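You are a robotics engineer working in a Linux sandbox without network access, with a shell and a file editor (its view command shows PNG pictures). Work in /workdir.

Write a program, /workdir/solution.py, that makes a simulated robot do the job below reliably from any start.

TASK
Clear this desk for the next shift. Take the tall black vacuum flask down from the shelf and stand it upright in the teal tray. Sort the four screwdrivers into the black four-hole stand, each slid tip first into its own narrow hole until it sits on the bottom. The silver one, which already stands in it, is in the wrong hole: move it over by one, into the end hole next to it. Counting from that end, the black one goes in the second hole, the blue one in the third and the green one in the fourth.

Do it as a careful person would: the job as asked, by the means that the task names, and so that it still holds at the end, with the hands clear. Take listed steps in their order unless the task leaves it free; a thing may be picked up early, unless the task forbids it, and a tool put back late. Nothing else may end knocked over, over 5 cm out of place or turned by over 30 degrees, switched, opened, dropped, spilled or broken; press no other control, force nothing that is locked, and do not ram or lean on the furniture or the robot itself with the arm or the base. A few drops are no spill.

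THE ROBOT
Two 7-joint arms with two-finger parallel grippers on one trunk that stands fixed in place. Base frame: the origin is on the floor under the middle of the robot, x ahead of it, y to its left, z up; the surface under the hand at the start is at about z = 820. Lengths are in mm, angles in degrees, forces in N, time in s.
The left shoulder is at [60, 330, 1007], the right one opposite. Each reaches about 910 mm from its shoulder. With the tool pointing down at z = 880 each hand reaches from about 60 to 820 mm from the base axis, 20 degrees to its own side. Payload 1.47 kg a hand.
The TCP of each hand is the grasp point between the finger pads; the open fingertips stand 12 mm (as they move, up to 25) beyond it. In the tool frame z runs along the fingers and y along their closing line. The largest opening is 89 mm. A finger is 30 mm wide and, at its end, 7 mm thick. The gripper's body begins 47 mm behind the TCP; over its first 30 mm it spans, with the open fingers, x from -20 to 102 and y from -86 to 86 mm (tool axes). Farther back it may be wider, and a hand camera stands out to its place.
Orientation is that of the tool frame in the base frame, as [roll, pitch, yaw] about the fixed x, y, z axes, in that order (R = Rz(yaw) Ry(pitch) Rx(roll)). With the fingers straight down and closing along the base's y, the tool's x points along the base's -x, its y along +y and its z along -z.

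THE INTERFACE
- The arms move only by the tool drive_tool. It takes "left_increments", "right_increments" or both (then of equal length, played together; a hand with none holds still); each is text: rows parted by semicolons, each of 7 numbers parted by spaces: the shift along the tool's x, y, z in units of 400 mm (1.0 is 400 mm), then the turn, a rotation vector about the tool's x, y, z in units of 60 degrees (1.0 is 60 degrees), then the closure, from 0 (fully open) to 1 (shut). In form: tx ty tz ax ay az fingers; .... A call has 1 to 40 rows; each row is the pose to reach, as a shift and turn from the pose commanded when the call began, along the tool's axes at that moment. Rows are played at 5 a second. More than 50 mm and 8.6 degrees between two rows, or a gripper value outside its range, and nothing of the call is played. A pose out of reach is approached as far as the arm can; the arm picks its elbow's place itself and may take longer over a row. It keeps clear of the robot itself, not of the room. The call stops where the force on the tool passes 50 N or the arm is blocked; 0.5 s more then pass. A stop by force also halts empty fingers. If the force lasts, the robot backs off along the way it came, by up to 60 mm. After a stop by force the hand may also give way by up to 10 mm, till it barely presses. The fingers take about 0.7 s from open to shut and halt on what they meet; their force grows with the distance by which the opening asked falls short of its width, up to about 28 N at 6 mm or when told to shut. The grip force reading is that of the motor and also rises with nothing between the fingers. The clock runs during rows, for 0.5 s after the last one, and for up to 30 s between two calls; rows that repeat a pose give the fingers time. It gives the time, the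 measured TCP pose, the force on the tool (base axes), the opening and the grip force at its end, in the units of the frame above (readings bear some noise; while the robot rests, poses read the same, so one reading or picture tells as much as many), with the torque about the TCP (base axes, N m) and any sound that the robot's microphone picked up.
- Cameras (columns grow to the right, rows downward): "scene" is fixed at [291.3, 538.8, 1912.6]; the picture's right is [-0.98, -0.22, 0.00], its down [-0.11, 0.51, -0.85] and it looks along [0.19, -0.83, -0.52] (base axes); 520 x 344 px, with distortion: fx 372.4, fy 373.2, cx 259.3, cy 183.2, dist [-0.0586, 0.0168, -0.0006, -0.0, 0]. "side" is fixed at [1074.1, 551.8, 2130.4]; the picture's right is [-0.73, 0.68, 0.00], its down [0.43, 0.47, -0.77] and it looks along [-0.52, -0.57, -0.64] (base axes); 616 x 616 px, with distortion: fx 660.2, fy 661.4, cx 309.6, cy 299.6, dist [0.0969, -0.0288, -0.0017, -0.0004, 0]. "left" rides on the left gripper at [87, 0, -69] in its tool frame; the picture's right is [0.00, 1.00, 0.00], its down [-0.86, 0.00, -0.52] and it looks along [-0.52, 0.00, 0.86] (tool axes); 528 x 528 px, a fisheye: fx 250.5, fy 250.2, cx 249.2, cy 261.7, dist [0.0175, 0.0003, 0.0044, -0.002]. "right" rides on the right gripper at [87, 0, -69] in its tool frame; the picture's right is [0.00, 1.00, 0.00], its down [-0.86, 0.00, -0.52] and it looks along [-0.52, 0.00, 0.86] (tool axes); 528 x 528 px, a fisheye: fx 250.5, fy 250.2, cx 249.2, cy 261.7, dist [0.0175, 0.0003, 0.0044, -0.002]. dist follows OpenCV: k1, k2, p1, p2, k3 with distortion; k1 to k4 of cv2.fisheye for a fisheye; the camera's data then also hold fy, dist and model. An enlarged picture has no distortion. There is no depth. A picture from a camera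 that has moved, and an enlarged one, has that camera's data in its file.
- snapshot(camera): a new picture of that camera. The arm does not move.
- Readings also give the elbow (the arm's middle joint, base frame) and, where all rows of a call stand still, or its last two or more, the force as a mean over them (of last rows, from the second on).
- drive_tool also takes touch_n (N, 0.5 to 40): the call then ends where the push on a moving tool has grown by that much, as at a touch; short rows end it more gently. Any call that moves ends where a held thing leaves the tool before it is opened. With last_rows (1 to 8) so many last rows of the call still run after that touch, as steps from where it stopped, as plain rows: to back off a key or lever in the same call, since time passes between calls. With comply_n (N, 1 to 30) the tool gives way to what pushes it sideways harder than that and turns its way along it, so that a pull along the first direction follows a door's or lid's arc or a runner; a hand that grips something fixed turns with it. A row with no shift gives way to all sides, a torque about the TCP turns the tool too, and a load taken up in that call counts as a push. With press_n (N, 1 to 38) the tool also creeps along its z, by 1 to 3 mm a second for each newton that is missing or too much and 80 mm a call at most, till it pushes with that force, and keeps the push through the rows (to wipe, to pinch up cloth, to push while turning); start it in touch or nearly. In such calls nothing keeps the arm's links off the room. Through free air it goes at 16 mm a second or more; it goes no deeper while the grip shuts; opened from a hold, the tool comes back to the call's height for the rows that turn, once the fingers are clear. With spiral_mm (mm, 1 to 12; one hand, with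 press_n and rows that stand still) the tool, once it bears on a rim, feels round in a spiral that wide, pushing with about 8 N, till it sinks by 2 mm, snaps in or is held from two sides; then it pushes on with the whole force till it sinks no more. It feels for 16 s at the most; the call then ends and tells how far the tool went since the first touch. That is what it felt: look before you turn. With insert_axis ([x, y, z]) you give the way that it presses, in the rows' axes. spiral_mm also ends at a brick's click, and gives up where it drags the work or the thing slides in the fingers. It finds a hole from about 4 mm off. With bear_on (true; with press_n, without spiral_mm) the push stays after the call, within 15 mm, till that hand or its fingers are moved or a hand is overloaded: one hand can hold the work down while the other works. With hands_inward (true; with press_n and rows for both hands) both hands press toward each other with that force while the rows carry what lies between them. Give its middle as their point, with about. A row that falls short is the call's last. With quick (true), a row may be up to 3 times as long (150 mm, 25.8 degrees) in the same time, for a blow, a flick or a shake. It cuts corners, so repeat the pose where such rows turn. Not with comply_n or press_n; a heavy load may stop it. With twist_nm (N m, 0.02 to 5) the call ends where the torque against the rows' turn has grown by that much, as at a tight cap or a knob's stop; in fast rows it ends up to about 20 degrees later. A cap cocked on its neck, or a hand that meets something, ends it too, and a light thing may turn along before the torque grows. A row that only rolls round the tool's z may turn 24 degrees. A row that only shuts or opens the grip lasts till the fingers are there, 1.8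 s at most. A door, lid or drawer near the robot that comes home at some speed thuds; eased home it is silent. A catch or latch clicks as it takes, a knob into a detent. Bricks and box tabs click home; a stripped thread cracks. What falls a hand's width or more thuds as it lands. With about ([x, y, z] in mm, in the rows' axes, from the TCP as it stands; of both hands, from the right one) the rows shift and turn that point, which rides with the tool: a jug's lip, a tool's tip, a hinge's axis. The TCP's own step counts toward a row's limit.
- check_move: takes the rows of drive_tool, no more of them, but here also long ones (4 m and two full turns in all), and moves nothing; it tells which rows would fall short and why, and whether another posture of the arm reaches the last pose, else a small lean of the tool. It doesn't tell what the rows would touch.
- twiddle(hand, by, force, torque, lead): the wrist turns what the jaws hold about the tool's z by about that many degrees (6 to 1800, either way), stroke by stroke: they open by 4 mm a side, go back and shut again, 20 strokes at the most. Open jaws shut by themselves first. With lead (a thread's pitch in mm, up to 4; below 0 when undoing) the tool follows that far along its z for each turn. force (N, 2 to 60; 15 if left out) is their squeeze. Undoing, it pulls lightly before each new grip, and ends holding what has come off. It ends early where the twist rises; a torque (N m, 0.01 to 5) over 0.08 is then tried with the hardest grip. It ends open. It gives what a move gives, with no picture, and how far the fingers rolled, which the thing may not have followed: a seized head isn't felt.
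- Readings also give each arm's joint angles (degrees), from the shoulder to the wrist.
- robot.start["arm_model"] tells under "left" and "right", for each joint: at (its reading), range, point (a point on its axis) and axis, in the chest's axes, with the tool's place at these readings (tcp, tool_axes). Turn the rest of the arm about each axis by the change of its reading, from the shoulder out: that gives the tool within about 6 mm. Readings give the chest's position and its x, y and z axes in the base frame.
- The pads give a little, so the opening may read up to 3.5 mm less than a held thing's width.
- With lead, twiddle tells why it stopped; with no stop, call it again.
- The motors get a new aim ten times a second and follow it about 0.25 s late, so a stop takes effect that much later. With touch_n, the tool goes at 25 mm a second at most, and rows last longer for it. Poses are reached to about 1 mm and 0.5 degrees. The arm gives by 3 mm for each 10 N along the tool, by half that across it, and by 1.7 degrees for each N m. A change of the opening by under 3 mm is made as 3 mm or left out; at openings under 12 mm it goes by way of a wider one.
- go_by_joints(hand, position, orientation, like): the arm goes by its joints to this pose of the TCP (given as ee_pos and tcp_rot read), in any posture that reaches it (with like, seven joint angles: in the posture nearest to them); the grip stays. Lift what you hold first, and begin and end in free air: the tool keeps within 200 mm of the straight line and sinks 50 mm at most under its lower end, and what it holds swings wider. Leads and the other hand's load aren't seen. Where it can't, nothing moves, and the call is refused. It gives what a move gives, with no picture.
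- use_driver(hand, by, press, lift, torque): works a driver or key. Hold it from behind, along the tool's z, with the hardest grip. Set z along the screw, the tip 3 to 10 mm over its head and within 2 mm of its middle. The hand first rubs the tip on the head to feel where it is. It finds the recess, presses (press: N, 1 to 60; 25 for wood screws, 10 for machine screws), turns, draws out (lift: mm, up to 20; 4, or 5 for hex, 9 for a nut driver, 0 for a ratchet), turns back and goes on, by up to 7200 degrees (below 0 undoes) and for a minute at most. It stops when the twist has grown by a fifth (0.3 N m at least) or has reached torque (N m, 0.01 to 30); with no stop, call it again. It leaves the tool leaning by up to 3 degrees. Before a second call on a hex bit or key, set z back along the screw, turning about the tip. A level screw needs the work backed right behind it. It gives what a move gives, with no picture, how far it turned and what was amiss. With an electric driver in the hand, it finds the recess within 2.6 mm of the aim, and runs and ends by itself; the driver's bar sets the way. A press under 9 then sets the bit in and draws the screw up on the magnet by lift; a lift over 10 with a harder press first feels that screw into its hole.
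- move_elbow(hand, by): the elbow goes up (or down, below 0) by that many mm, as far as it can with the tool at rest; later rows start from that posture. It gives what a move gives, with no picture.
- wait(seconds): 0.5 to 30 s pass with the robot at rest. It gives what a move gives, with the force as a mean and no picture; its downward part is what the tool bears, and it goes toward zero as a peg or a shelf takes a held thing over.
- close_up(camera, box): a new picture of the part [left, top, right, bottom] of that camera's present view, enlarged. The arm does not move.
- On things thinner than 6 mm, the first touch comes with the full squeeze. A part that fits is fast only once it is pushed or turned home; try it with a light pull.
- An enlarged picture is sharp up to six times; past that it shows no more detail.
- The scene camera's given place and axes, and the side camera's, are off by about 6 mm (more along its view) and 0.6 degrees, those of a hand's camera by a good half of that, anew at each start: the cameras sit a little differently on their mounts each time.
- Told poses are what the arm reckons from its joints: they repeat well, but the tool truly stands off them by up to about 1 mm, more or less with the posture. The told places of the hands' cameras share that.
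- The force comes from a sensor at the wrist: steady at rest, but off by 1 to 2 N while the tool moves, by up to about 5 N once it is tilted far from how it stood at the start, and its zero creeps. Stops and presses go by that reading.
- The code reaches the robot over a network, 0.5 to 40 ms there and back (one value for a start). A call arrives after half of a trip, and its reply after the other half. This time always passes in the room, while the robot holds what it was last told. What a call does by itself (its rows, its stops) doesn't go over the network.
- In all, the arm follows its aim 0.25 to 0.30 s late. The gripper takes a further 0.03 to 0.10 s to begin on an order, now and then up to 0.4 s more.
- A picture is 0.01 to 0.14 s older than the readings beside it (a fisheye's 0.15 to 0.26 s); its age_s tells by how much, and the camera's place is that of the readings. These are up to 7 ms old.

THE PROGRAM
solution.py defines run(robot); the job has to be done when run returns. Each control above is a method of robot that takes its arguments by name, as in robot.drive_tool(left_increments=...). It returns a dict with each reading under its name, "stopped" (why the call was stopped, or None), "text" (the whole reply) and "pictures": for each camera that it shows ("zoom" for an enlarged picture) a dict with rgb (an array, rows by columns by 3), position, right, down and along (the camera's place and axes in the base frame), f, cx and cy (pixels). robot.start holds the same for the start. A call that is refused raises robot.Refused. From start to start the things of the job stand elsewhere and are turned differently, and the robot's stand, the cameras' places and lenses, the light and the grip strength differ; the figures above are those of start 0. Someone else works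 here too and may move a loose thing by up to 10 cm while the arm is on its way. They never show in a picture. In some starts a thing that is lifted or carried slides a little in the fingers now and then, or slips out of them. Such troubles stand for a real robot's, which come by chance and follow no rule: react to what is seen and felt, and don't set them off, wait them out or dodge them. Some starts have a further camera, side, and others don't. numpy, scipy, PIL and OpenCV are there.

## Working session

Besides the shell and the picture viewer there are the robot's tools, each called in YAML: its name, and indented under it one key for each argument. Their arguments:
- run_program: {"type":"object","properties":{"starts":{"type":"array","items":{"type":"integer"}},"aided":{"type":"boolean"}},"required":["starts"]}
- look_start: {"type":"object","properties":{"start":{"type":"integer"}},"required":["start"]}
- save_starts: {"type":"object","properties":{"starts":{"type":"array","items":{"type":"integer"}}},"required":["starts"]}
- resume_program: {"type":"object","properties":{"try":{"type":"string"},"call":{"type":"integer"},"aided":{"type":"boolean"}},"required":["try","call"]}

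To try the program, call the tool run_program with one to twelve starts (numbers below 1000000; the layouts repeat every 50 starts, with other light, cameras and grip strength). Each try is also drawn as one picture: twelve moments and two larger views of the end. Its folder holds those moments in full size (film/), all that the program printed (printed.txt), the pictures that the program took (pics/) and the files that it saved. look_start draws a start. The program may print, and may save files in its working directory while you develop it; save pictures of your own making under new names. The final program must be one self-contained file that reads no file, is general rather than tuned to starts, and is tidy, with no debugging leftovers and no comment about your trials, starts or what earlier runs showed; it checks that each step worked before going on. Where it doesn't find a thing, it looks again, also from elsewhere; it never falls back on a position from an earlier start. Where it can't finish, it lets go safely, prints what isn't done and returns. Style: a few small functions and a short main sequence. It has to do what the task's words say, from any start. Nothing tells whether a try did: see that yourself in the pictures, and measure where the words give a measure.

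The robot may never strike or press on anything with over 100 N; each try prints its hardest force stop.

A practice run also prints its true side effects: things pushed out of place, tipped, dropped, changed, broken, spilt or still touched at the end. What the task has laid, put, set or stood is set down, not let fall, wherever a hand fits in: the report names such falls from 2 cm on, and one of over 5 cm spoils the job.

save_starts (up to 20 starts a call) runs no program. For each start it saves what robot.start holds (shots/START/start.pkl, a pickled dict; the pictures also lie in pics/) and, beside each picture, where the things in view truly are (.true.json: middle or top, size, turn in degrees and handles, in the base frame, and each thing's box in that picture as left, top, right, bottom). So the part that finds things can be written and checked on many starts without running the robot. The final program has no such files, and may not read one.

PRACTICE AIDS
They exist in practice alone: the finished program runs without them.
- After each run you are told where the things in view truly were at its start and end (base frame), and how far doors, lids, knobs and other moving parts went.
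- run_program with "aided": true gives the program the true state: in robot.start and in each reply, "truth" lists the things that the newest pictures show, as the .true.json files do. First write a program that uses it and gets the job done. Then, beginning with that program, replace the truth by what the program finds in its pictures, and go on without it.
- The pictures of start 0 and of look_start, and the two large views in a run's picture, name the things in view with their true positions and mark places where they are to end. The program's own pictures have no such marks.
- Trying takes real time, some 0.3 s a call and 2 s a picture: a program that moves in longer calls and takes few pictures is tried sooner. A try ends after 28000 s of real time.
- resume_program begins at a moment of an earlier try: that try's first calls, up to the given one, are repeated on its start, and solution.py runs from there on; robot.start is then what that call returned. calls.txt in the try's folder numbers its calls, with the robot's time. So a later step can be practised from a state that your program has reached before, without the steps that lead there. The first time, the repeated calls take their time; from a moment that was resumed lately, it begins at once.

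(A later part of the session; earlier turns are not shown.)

View /workdir/v/m.png

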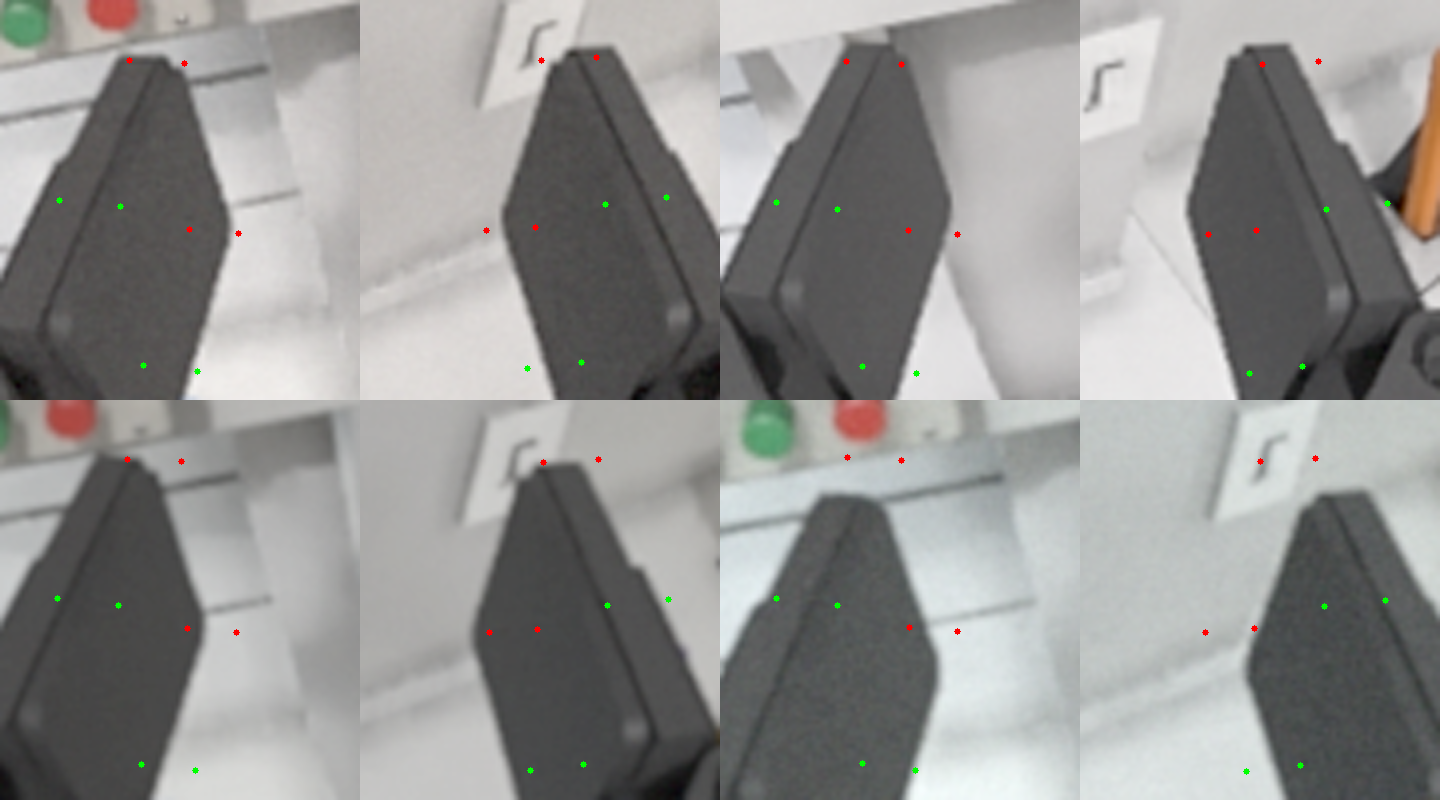

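```bash
cd /workdir && ls && wc -l src/* && cat src/a_head.py
```

```text
dev.py
devlib.py
e1.py
meas.py
mk.sh
mont.py
pics
runs
shots
show.py
solution.py
src
start0
t1.py
t2.py
t3.py
t4.py
t_carry.py
t_ins.py
tab.py
v
  253 src/a_head.py
  153 src/b_arm.py
  122 src/c_eye.py
   47 src/d_find.py
  129 src/x_aided.py
   77 src/x_var.py
  781 total
"""Clears the desk: the flask goes from the shelf into the tray, the screwdrivers into their stand.

All work is done in the desk frame (mm, degrees): the origin is on the floor under the desk's front
edge, level with the right end of the blue mat; x points to the wall, y to the left, z up.
"""
import itertools
import warnings
from collections import namedtuple

import cv2
import numpy as np
from scipy.spatial.transform import Rotation

warnings.filterwarnings("ignore", "Gimbal lock")
RNG = np.random.default_rng(0)
UP = np.array([0.0, 0.0, 1.0])

# The workplace. Furniture and equipment to keep clear of are boxes (low corner, high corner).
DESK_Z, MAT_Z, SHELF_Z, WALL_X = 820.0, 824.0, 1310.0, 260.0
MAT_MIDDLE, MAT_SIZE = np.array([168.0, 260.0]), (300.0, 520.0)
FURNITURE = [
    ((0, -650, 700), (500, 2000, DESK_Z)),          # desk
    ((-450, -2500, 0), (500, -640, DESK_Z)),        # side desk
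    ((-250, -2500, DESK_Z), (500, -670, 1000)),     # things on the side desk
    ((150, -650, 1278), (500, 2000, SHELF_Z)),      # shelf
    ((170, -2500, 1290), (500, -720, 1420)),        # side shelf
    ((WALL_X, -605, 0), (500, -105, 2500)),         # pillar
    ((238, -605, DESK_Z), (500, -105, 850)),        # skirting
    ((240, -190, DESK_Z), (500, -105, 1280)),       # post
    ((165, -200, 1130), (500, -150, 1280)),         # shelf bracket
    ((238, -600, 1010), (500, -490, 1125)),         # wall switch
    ((246, -180, 1365), (500, -150, 2500)),         # cable duct
    ((400, -2500, 0), (500, 2000, 2500)),           # wall
    ((80, -122, 1305), (500, 5, 1640)),             # power supply and the bags on it
    ((110, 5, 1190), (500, 2000, 1480)),            # rework station and its short cord
    ((122, 25, 1050), (145, 105, 1310)),            # its long cord
    ((-10, 290, DESK_Z), (500, 2000, 1290)),        # microscope
    ((-410, 200, 0), (-190, 800, 1080)),            # chair back
    ((-430, 260, 1080), (-190, 800, 1420)),         # headrest
    ((-410, 190, 0), (0, 800, 760)),                # seat
]

# The things of the job.
FLASK_R, FLASK_H, BAR_AT, BAR_R = 50.0, 212.0, 85.0, 8.0
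TRAY_SIZE, TRAY_FLOOR, TRAY_RIM = (200.0, 130.0), 828.0, 849.0
STAND_SIZE, STAND_TOP, HOLE_FLOOR, HOLE_PITCH = (50.0, 130.0), 895.0, 828.0, 30.0
DRIVER_LEN, DRIVER_R = 124.0, 6.1
DRIVER_ORDER = ("silver", "black", "blue", "green")
BOUNDS = {"flask": ((-50, -50, 0), (93, 50, FLASK_H)), "tray": ((-100, -65, 0), (100, 65, 25)),
          "stand": ((-25, -65, 0), (25, 65, 135)), **{name: ((0, -6, -6), (DRIVER_LEN, 6, 6)) for name in DRIVER_ORDER}}

# The robot.
FULL_OPENING = 88.8
AMPLE, SCANT = 40.0, 8.0        # slack that is enough, and the least that will do


class Trouble(Exception):
    """A step did not work out."""


# ---------------------------------------------------------------- geometry

def turn(axis, degrees):
    return Rotation.from_euler(axis, degrees, degrees=True).as_matrix()


def pose(rotation, position):
    frame = np.eye(4)
    frame[:3, :3], frame[:3, 3] = rotation, position
    return frame


def flat(x, y, yaw, z=0.0):
    """The frame of something that stands level at (x, y, z), turned by yaw."""
    return pose(turn("z", yaw), (x, y, z))


def shifted(frame, offset):
    return pose(frame[:3, :3], frame[:3, 3] + offset)


def backed(frame, distance):
    """The tool pose drawn back along its own fingers."""
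    return shifted(frame, -distance * frame[:3, 2])


def apply(frame, points):
    return np.asarray(points, float) @ frame[:3, :3].T + frame[:3, 3]


def heading(yaw, dip=0.0):
    """Tool axes with the fingers pointing along yaw and dipping by dip, the camera on top."""
    return turn("z", yaw) @ turn("y", dip) @ np.array([[0, 0, 1], [0, -1, 0], [1, 0, 0]], float)


def wrap(degrees):
    return (degrees + 180) % 360 - 180


def unit(vectors):
    return vectors / np.linalg.norm(vectors, axis=-1, keepdims=True)


def grid(*axes):
    return np.array(list(itertools.product(*axes)), float)


def in_rows(poses, step=40.0, swing=7.0):
    """Straight lines through the poses, cut into rows of at most step mm and swing degrees."""
    rows = [poses[0]]
    for a, b in zip(poses, poses[1:]):
        twist = Rotation.from_matrix(a[:3, :3].T @ b[:3, :3]).as_rotvec()
        shift = b[:3, 3] - a[:3, 3]
        count = int(max(np.linalg.norm(shift) / step, np.degrees(np.linalg.norm(twist)) / swing)) + 1
        for part in np.arange(1, count + 1) / count:
            rotation = a[:3, :3] @ Rotation.from_rotvec(twist * part).as_matrix()
            rows.append(pose(rotation, a[:3, 3] + shift * part))
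    return np.array(rows)


def climb(score, guesses, spread, rounds=10, count=120):
    """The parameters that score best: from the best guess on, by ever finer random tries."""
    guesses = np.atleast_2d(np.asarray(guesses, float))
    scores = np.concatenate([score(guesses[i:i + 1000]) for i in range(0, len(guesses), 1000)])
    best, top = guesses[scores.argmax()], scores.max()
    for level in range(rounds):
        tries = best + RNG.normal(size=(count, len(best))) * np.multiply(spread, 0.7 ** level)
        scores = score(tries)
        if scores.max() > top:
            best, top = tries[scores.argmax()], scores.max()
    return best, top


# ---------------------------------------------------------------- keeping clear

def block(frame, low, high):
    """An obstacle: the box between two corners, given in that frame."""
    low, high = np.array(low, float), np.array(high, float)
    return frame @ pose(np.eye(3), (low + high) / 2), (high - low) / 2


def gaps(centres, radii, blocks):
    """The least distance between each set of balls (..., ball, 3) and the obstacles."""
    least = np.full(centres.shape[:-2], np.inf)
    for frame, half in blocks:
        beyond = np.abs((centres - frame[:3, 3]) @ frame[:3, :3]) - half
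        outside = np.maximum(beyond, 0)
        distance = np.sqrt(np.einsum("...i,...i", outside, outside)) + np.minimum(beyond.max(-1), 0)
        least = np.minimum(least, (distance - radii).min(-1))
    return least


def hand_balls(opening):
    """Balls (x, y, z, radius) in the tool frame that cover the gripper at this opening."""
    half, tip = opening / 2, fingertip(opening)
    balls = [(95, 0, -78, 24), (58, 0, -108, 14), (-32, 0, -88, 26), (-32, 0, -110, 26), (0, 0, -150, 46)]
    for side in (-1, 1):
        balls += [(x, side * (half + 3.5), tip - 4, 4) for x in (-11, 11)]
        balls += [(0, side * (half + 6), tip - 32, 16), (0, side * (42 + 0.4 * opening), -46 - 0.2 * opening, 12),
                  (0, side * 30, -60, 25), (0, side * 20, -105, 34)]
    return np.array(balls, float)


def fingertip(opening):
    """How far beyond the TCP the fingertips stand."""
    return np.sqrt(55.0 ** 2 - (opening / 2 - 8.9) ** 2) - 30.0


def placed(frames, balls):
    """The centres of balls that ride with each of the frames."""
    return np.einsum("...ij,bj->...bi", frames[..., :3, :3], balls[:, :3]) + frames[..., None, :3, 3]


class Chain:
    """One arm's kinematics in the desk frame, for many postures at a time."""

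    def __init__(self, start, hand, to_desk):
        model = start["arm_model"][hand]
        chest = to_desk @ pose(np.array(start["chest axes"]).T, start["chest position"])
        self.zero, (self.low, self.high) = np.array(model["at"]), np.array(model["range"]).T
        self.points = apply(chest, model["point"])
        self.axes = unit(np.array(model["axis"]) @ chest[:3, :3].T)
        self.tool = chest @ pose(np.array(model["tool_axes"]).T, model["tcp"])
        self.trunk = [block(chest, (-110, -440, -400), (170, 440, -260)),      # plate
                      block(chest, (-110, -55, -400), (20, 55, 800)),          # mast
                      block(chest, (-150, -90, 480), (110, 90, 800))]          # head

    def forward(self, postures):
        """The tool's frames, a point on each joint's axis, and those axes."""
        link = np.broadcast_to(np.eye(4), (len(postures), 4, 4))
        points, axes = [], []
        for point, axis, angle in zip(self.points, self.axes, np.radians(postures - self.zero).T):
            points.append(link[:, :3, :3] @ point + link[:, :3, 3])
            axes.append(link[:, :3, :3] @ axis)
            cross, joint = np.cross(np.eye(3), axis), np.tile(np.eye(4), (len(postures), 1, 1))
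            joint[:, :3, :3] += np.sin(angle)[:, None, None] * cross + (1 - np.cos(angle))[:, None, None] * (cross @ cross)
            joint[:, :3, 3] = point - joint[:, :3, :3] @ point
            link = link @ joint
        return link @ self.tool, np.stack(points, 1), np.stack(axes, 1)

    def solve(self, target, postures, steps):
        """Moves the postures to the pose by the least joint motion, as the robot does; gives the miss too."""
        for _ in range(steps):
            tools, points, axes = self.forward(postures)
            twist = Rotation.from_matrix(target[:3, :3] @ tools[:, :3, :3].transpose(0, 2, 1)).as_rotvec()
            error = np.hstack([target[:3, 3] - tools[:, :3, 3], 200 * twist])
            jacobian = np.concatenate([np.cross(axes, tools[:, None, :3, 3] - points), 200 * axes], 2)
            weights = np.linalg.solve(jacobian.transpose(0, 2, 1) @ jacobian + 50 * np.eye(6), error[..., None])
            change = np.degrees(jacobian @ weights)[..., 0]
            change /= np.maximum(1, np.abs(change).max(1, keepdims=True) / 25)
            postures = np.clip(postures + change, self.low, self.high)
        return postures, np.linalg.norm(error, axis=1)

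    def link_balls(self, postures):
        """The tool's frames, and the centres and radii of balls that cover the links, shoulder first."""
        tools, points, axes = self.forward(postures)
        shoulder, elbow, wrist = points[:, 1], points[:, 3], points[:, 4]
        bend = wrist + axes[:, 4] * np.sum((elbow - wrist) * axes[:, 4], 1, keepdims=True)
        balls = [(shoulder - 180 * UP, 65), (shoulder - 90 * UP, 65), (shoulder, 85),
                 ((shoulder + points[:, 2]) / 2, 70), (elbow, 95), (bend, 62),
                 ((2 * bend + wrist) / 3, 60), ((bend + 2 * wrist) / 3, 60),
                 (wrist + 35 * axes[:, 5], 50), (wrist - 35 * axes[:, 5], 50),
                 (tools[:, :3, 3] - 243 * tools[:, :3, 2], 48), (tools[:, :3, 3] - 195 * tools[:, :3, 2], 43)]
        return tools, np.stack([c for c, _ in balls], 1), np.array([r for _, r in balls], float)

    def slack(self, postures, blocks, hand, with_hand=False):
        """How much room (in mm or the like) each posture leaves to the obstacles, itself and its limits."""
        tools, centres, radii = self.link_balls(postures)
        centres, radii = np.concatenate([centres, placed(tools, hand)], 1), np.concatenate([radii, hand[:, 3]])
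        moving = slice(3, None if with_hand else 12)
        room = gaps(centres[:, moving], radii[moving], blocks)
        trunk = gaps(centres[:, 3:], radii[3:], self.trunk) - 15
        apart = np.linalg.norm(centres[:, :4, None] - centres[:, None, 8:], axis=-1) - radii[:4, None] - radii[8:]
        limits = np.minimum(postures - self.low, self.high - postures).min(1)
        stretch = postures[:, 3] - 25
        return np.min([room, trunk, apart.min((1, 2)), 2 * limits - 4, 2 * stretch], 0)

    def trace(self, postures, rows, blocks, hand):
        """The least slack on the way when the rows are driven from each of the postures."""
        way, least = [], np.full(len(postures), np.inf)
        for row in rows:
            reached, miss = self.solve(row, postures, 4)
            least = np.minimum(least, np.where(miss < 2, 100 - 3 * np.abs(reached - postures).max(1), -100))
            postures = reached
            way.append(reached)
        return np.minimum(least, self.slack(np.concatenate(way), blocks, hand).reshape(len(rows), -1).min(0))

    def postures_at(self, target, near):
        """Many postures that put the tool at the pose."""
        seeds = np.vstack([near + RNG.normal(size=(30, 7)) * np.linspace(0, 50, 30)[:, None],
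                           RNG.uniform(self.low, self.high, (150, 7))])
        postures, miss = self.solve(target, np.clip(seeds, self.low, self.high), 30)
        return postures[miss < 1]
```

```bash
cd /workdir && cat src/b_arm.py
```

```text
# ---------------------------------------------------------------- the robot

class Cell:
    """The robot at the desk, with what it has seen there."""

    def __init__(self, robot):
        self.robot, self.reply = robot, robot.start
        self.arms = self.right, self.left = Arm(self, "right"), Arm(self, "left")
        self.things = {}
        self.place_desk(np.eye(4))

    def place_desk(self, to_desk):
        self.to_desk = to_desk
        for arm in self.arms:
            arm.chain = Chain(self.robot.start, arm.hand, to_desk)

    def obstacles(self, arm=None, without=()):
        """The furniture, the things where they were last seen, and the arm's fellow."""
        blocks = [block(np.eye(4), *corners) for corners in FURNITURE]
        blocks += [block(frame, *BOUNDS[name]) for name, frame in self.things.items() if name not in without]
        for other in self.arms:
            if arm and other is not arm:
                tools, centres, radii = other.chain.link_balls(other.joints()[None])
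                blocks += [block(flat(x, y, 0, z), [-r] * 3, [r] * 3) for (x, y, z), r in zip(centres[0], radii)]
                blocks.append(block(tools[0], (-55, -86, -150), (120, 86, 25)))
        return blocks


class Arm:
    """One arm with its gripper and camera."""

    def __init__(self, cell, hand):
        self.cell, self.hand, self.chain = cell, hand, None
        self.opening, self.load = FULL_OPENING, np.zeros((0, 4))

    def read(self, name):
        return np.array(self.cell.reply[f"{self.hand}_{name}"])

    def joints(self):
        return self.read("joint angles")

    def tool(self):
        rotation = Rotation.from_euler("xyz", self.read("tcp_rot"), degrees=True).as_matrix()
        return self.cell.to_desk @ pose(rotation, self.read("ee_pos"))

    def balls(self):
        return np.vstack([hand_balls(float(self.read("grip_width"))), self.load])

    def play(self, steps, **options):
        """One call of rows, given as poses in the present tool frame; tells why it was stopped, if it was."""
        turns = Rotation.from_matrix(steps[:, :3, :3]).as_rotvec(degrees=True)
        rows = np.column_stack([steps[:, :3, 3] / 400, turns / 60, np.full(len(steps), 1 - self.opening / FULL_OPENING)])
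        options[f"{self.hand}_increments"] = "; ".join(" ".join(f"{value:.5f}" for value in row) for row in rows)
        self.cell.reply = self.cell.robot.drive_tool(**options)
        return self.cell.reply["stopped"]

    def drive(self, *poses, step=35.0, **options):
        """Moves the tool in straight lines through the poses; tells why it was stopped, if it was."""
        rows = in_rows([self.tool(), *poses, poses[-1]], step)[1:]
        for first in range(0, len(rows), 40):
            stopped = self.play(np.linalg.inv(self.tool()) @ rows[first:first + 40], **options)
            if stopped:
                return stopped
        return None

    def move(self, *poses, step=35.0):
        """As drive, through what should be free air."""
        stopped = self.drive(*poses, step=step)
        if stopped or np.linalg.norm(self.tool()[:3, 3] - poses[-1][:3, 3]) > 6:
            raise Trouble(f"the {self.hand} arm fell short of its aim: {stopped or 'out of reach'}")

    def grip(self, opening):
        """Drives the fingers to the opening; gives the opening that they came to."""
        self.opening = opening
        self.play(np.tile(np.eye(4), (4, 1, 1)))
        return float(self.read("grip_width"))

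    def rate(self, way, blocks):
        """The postures from which the way can be driven, best first, and the slack that each leaves."""
        now = self.joints()
        postures = self.chain.postures_at(way[0], now)
        if not len(postures):
            return postures, np.array([-100.0])
        slack = self.chain.trace(postures, in_rows(way), blocks, self.balls())
        order = np.argsort(0.04 * np.linalg.norm(postures - now, axis=1) - np.minimum(slack, AMPLE))
        return postures[order], slack[order]

    def choose(self, ways, without=()):
        """The first of the ways that leaves ample slack, else the best; None if none can be driven."""
        blocks, best, top = self.cell.obstacles(self, without), None, SCANT
        for way in ways:
            slack = self.rate(way, blocks)[1][0]
            if slack > top:
                best, top = way, slack
            if top >= AMPLE - 10:
                break
        return best

    def route(self, goal):
        """Postures that lead clear of everything from the present one to the goal, or None."""
        now, blocks, balls = self.joints(), self.cell.obstacles(self), self.balls()
        ends = self.chain.slack(np.array([now, goal]), blocks, balls, True)

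        def shortfall(vias, count, margin):
            knots = np.concatenate([np.tile(now, (len(vias), 1)), vias, np.tile(goal, (len(vias), 1))], 1)
            blend = np.maximum(1 - np.abs(np.linspace(0, 3, count)[:, None] - np.arange(4)), 0)
            way = blend @ knots.reshape(-1, 4, 7)
            slack = self.chain.slack(way.reshape(-1, 7), blocks, balls, True).reshape(len(vias), -1)
            from_ends = np.stack([np.abs(way - end).max(2) for end in (now, goal)], 2)
            return np.maximum(np.minimum(margin, (ends - 4 + from_ends).min(2)) - slack, 0), way

        def score(vias):
            lack, way = shortfall(vias, 28, AMPLE)
            return -(lack ** 2).mean(1) - 0.05 * np.linalg.norm(np.diff(way, axis=1), axis=2).sum(1)

        straight = np.concatenate([(2 * now + goal) / 3, (now + 2 * goal) / 3])
        if not shortfall(straight[None], 100, AMPLE - 15)[0].any():
            return [goal]
        for spread in (25, 50, 70):
            guesses = straight + np.tile(RNG.normal(size=(200, 7)), 2) * spread * RNG.uniform(size=(200, 1))
            vias = climb(score, guesses, spread * 0.6, rounds=9, count=60)[0]
            if not shortfall(vias[None], 150, AMPLE - 25)[0].any():
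                return [vias[:7], vias[7:], goal]
        return None

    def hop(self, knots):
        """Goes by the joints through the postures, in hops too short to stray from that route."""
        for a, b in zip([self.joints()] + knots, knots):
            for posture in np.linspace(a, b, int(np.abs(b - a).max() / 35) + 2)[1:]:
                tool = np.linalg.inv(self.cell.to_desk) @ self.chain.forward(posture[None])[0][0]
                angles = Rotation.from_matrix(tool[:3, :3]).as_euler("xyz", degrees=True)
                self.cell.reply = self.cell.robot.go_by_joints(
                    hand=self.hand, position=tool[:3, 3].tolist(), orientation=angles.tolist(), like=posture.tolist())
                if self.cell.reply["stopped"]:
                    raise Trouble(f"the {self.hand} arm was stopped on its way: {self.cell.reply['stopped']}")

    def travel(self, way, without=()):
        """Goes to the way's first pose, in a posture from which the rest of it can be driven."""
        postures, slack = self.rate(way, self.cell.obstacles(self, without))
        tried = []
        for goal in postures[slack[:len(postures)] > 0]:
            if len(tried) < 5 and all(np.abs(goal - other).max() > 30 for other in tried):
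                tried.append(goal)
                knots = self.route(goal)
                if knots:
                    try:
                        self.hop(knots)
                        return self.move(way[0])
                    except self.cell.robot.Refused:
                        continue
        raise Trouble(f"the {self.hand} arm found no clear route")
```

```bash
cd /workdir && cat src/c_eye.py src/d_find.py
```

```text
# ---------------------------------------------------------------- seeing

class View:
    """A picture with its camera's place, and how strongly each of its pixels shows each tone."""

    def __init__(self, picture, to_desk):
        self.picture = picture
        axes = np.array([picture["right"], picture["down"], picture["along"]]).T
        self.frame = to_desk @ pose(axes, picture["position"])
        rgb = cv2.GaussianBlur(picture["rgb"].astype(np.float32), (0, 0), 0.6)
        red, green, blue = np.log(rgb + 20).transpose(2, 0, 1)
        cool, bluish = np.clip((green - red - 0.15) / 0.35, 0, 1), blue - green
        self.tones = {
            "dark": -np.log(rgb.mean(2) + 20) / 1.5,
            "blue": cool * np.clip((bluish - 0.15) / 0.2, 0, 1),
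            "teal": cool * np.clip((0.3 - np.abs(bluish)) / 0.15, 0, 1),
            "green": cool * np.clip((-bluish - 0.15) / 0.15, 0, 1),
            "yellow": np.clip((np.minimum(red, green) - blue - 0.4) / 0.4, 0, 1),
            "colour": np.clip((np.ptp([red, green, blue], axis=0) - 0.25) / 0.3, 0, 1)}
        self.shown = np.ones(rgb.shape[:2], np.float32)
        if picture["model"] == "fisheye":
            rows, columns = np.indices(self.shown.shape)
            self.shown[np.hypot(columns - picture["cx"], rows - picture["cy"]) > 1.05 * picture["f"]] = 0

    def project(self, points):
        """The pixels (column, row) of points."""
        local = ((points - self.frame[:3, 3]) @ self.frame[:3, :3]).astype(np.float32)
        k, off_axis = self.picture["dist"], np.hypot(local[..., 0], local[..., 1]) + 1e-6
        angle = np.arctan2(off_axis, local[..., 2])
        if self.picture["model"] == "fisheye":
            radius = angle * np.polyval([k[3], k[2], k[1], k[0], 1], np.minimum(angle, 1.3) ** 2)
        else:
            slope = np.tan(np.minimum(angle, 1.4))
            radius = slope * np.polyval([k[4], k[1], k[0], 1], np.minimum(slope, 1) ** 2)
        scale = np.array([self.picture["f"], self.picture["fy"]])
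        return local[..., :2] * (radius / off_axis)[..., None] * scale + (self.picture["cx"], self.picture["cy"])

    def sample(self, tone, points):
        """The tone at the points (rows, points, 3), and whether the picture shows them."""
        pixels = self.project(points).astype(np.float32)
        return [cv2.remap(image, pixels, None, cv2.INTER_LINEAR) for image in (self.tones[tone], self.shown)]

    def hide(self, frame, low, high):
        """Ignores what lies behind a box, given in that frame."""
        corners = apply(frame, grid(*np.linspace(low, high, 5).T))
        cv2.fillConvexPoly(self.shown, cv2.convexHull(self.project(corners).round().astype(np.int32)), 0)

    def contrast(self, tone, outline, frames, reach):
        """For each frame of a thing, how much more of the tone there is just inside its outline than outside."""
        point, first, second, radius = outline[:, :3], outline[:, 3:6], outline[:, 6:9], outline[:, 9:]
        eye = np.einsum("nji,nj->ni", frames[:, :3, :3], self.frame[:3, 3] - frames[:, :3, 3])
        distance = np.linalg.norm(point - eye[:, None], axis=2, keepdims=True)
        ray = (point - eye[:, None]) / distance
        on_first, on_second = (ray * first).sum(2, keepdims=True), (ray * second).sum(2, keepdims=True)
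        out = unit(np.where(radius > 0, np.cross(first, ray), first * (abs(on_second) + 1e-6) + second * abs(on_first)))
        reach = np.maximum(reach, distance / self.picture["f"])
        inward = np.where(radius > 0, np.minimum(reach, radius), reach)
        (inner, inner_shown), (outer, outer_shown) = (
            self.sample(tone, (point + out * offset) @ frames[:, :3, :3].transpose(0, 2, 1) + frames[:, None, :3, 3])
            for offset in (radius - inward, radius + reach))
        seen = (on_first * on_second <= 0)[..., 0]
        return (np.clip(inner - outer, -1, 1) * (inner_shown * outer_shown > 0.99) * seen).sum(1) / (seen.sum(1) + 1e-6)


# An outline is made of rows (point, first, second, radius). They stand for the side of a rod (its direction and
# radius), for an edge (the normals of its two faces) or for the border of a flat mark (its outward direction).

def rod(start, end, radii, count):
    points, radii = np.linspace(start, end, count), np.linspace(*np.broadcast_to(radii, 2), count)
    direction = unit(points[-1] - points[0])
    return np.array([[*p, *side * direction, 0, 0, 0, r] for p, r in zip(points, radii) for side in (-1, 1)])


def edge(start, end, first, second=(0, 0, 0), count=8):
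    return np.array([[*point, *first, *second, 0] for point in np.linspace(start, end, count)])


def rim(height, radius, face, count=24):
    """The edge of a disc on the z axis that faces up (1) or down (-1)."""
    spokes = [turn("z", angle)[:, 0] for angle in np.arange(count) * 360 / count]
    return np.array([[*radius * spoke + height * UP, *spoke, *face * UP, 0] for spoke in spokes])


def border(middle, size, face=0, count=8):
    """The level rectangle around a flat mark (face 0), a box's top (1) or its bottom (-1)."""
    sides, half = [], np.array([*size, 0]) / 2
    for out in ((1, 0, 0), (0, 1, 0), (-1, 0, 0), (0, -1, 0)):
        along = 0.8 * half * np.cross(UP, out)
        sides.append(edge(middle + half * out - along, middle + half * out + along, out, face * UP, count))
    return np.vstack(sides)


def box(size, height):
    uprights = [edge((x * size[0] / 2, y * size[1] / 2, 5), (x * size[0] / 2, y * size[1] / 2, height - 5),
                     (x, 0, 0), (0, y, 0), height // 15) for x, y in grid((-1, 1), (-1, 1))]
    return np.vstack([border(0 * UP, size, -1), border(height * UP, size, 1), *uprights])


def shifts(offsets, turns=(0, 0, 0)):
    """Frames at each of the offsets, turned by the rotation vectors."""
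    frames = np.tile(np.eye(4), (len(offsets), 1, 1))
    frames[:, :3, :3], frames[:, :3, 3] = Rotation.from_rotvec(turns, degrees=True).as_matrix(), offsets
    return frames


def level_frames(places, z):
    """The frames of something that stands level at height z, at each of the places (x, y, yaw)."""
    return shifts(places * (1, 1, 0) + z * UP, places * UP)


def fit(views, looks, frames_of, guesses, spread, reaches):
    """The frame in which a thing's looks (tone, outline, weight) fit the views best, and how well, from 0 to 1."""
    def score(parameters, reach):
        frames = frames_of(parameters)
        return sum(weight * view.contrast(tone, outline, frames, reach)
                   for view in views for tone, outline, weight in looks) / len(views)

    for reach in reaches:
        guesses = climb(lambda tries: score(tries, reach), guesses, np.multiply(spread, reach / reaches[0]), 7, 70)[0]
    return frames_of(guesses[None])[0], score(guesses[None], 2.5 * reaches[-1])[0]


# ---------------------------------------------------------------- finding things

FINGERTIPS = np.vstack([part for side in (-1, 1) for part in (
    edge((14.5, 48 * side, 10.3), (14.5, 52 * side, 10.3), (1, 0, 0), UP, 4),
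    edge((11, 45.6 * side, 11), (-11, 45.6 * side, 11), (0, -side, 0), UP),
    edge((-16, 45.6 * side, 8), (-16, 45.6 * side, -10), (0, -side, 0), (-1, 0, 0)),
    edge((14.5, 52.6 * side, 9), (14.5, 52.6 * side, 0), (0, side, 0), (1, 0, 0), 6))])
FLASK_BODY = np.vstack([rod((0, 0, 25), (0, 0, 190), FLASK_R, 12), rim(FLASK_H, 40, 1), rim(2, 48, -1)])
FLASK_HANDLE = np.vstack([rod((BAR_AT, 0, 75), (BAR_AT, 0, 150), BAR_R, 8), rod((58, 0, 169), (70, 0, 169), BAR_R, 2)])
HOLES = np.array([(0, (1.5 - hole) * HOLE_PITCH, STAND_TOP - DESK_Z) for hole in range(4)])


def hide_gripper(view, tool, opening):
    half, tip = opening / 2, fingertip(opening)
    view.hide(tool, (-20, -56, -90), (24, 56, -32))
    for side in (-1, 1):
        view.hide(tool, (-17, side * (half - 0.5), -30), (17, side * (half + 13), tip + 1))
        view.hide(tool, (-19, side * (half + 1), -60), (19, side * (half + 30), tip - 36))
        view.hide(tool, (-19, side * (half + 1), -70), (19, side * (half + 56), tip - 56))


def camera_error(view, tool):
    """How far the hand's camera is from its told place (tool axes), from where it sees the open fingertips."""
    frame, score = fit([view], [("dark", FINGERTIPS, 1)], lambda tries: tool @ shifts(tries),
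                       grid(*[np.arange(-10, 11, 2)] * 3), (1.5, 1.5, 1.5), (1.5, 0.7, 0.3))
    return (tool[:3, 3] - frame[:3, 3]) @ tool[:3, :3], score


def find_flask(views, floor, xs, ys):
    """The flask standing on that floor, its x axis towards the handle."""
    body = fit(views, [("dark", FLASK_BODY, 1)], lambda tries: level_frames(tries, floor),
               grid(np.arange(*xs, 12), np.arange(*ys, 12), [0]), (8, 8, 0), (9, 4, 1))[0]
    return fit(views, [("dark", FLASK_BODY, 0.6), ("dark", FLASK_HANDLE, 0.4)], lambda tries: level_frames(tries, floor),
               grid(body[:1, 3], body[1:2, 3], np.arange(0, 360, 3)), (1.5, 1.5, 3), (3, 1))


def find_tray(views, places):
    return fit(views, [("teal", box(TRAY_SIZE, TRAY_RIM - MAT_Z), 1)], lambda tries: level_frames(tries, MAT_Z),
               places, (10, 10, 6), (12, 5, 1.5))


def find_stand(views, places):
    holes = np.vstack([border(hole, (17, 17), count=3) for hole in HOLES])
    return fit(views, [("dark", box(STAND_SIZE, STAND_TOP - DESK_Z), 0.6), ("dark", holes, 0.4)],
               lambda tries: level_frames(tries, DESK_Z), places, (7, 7, 6), (8, 3, 0.8))
```

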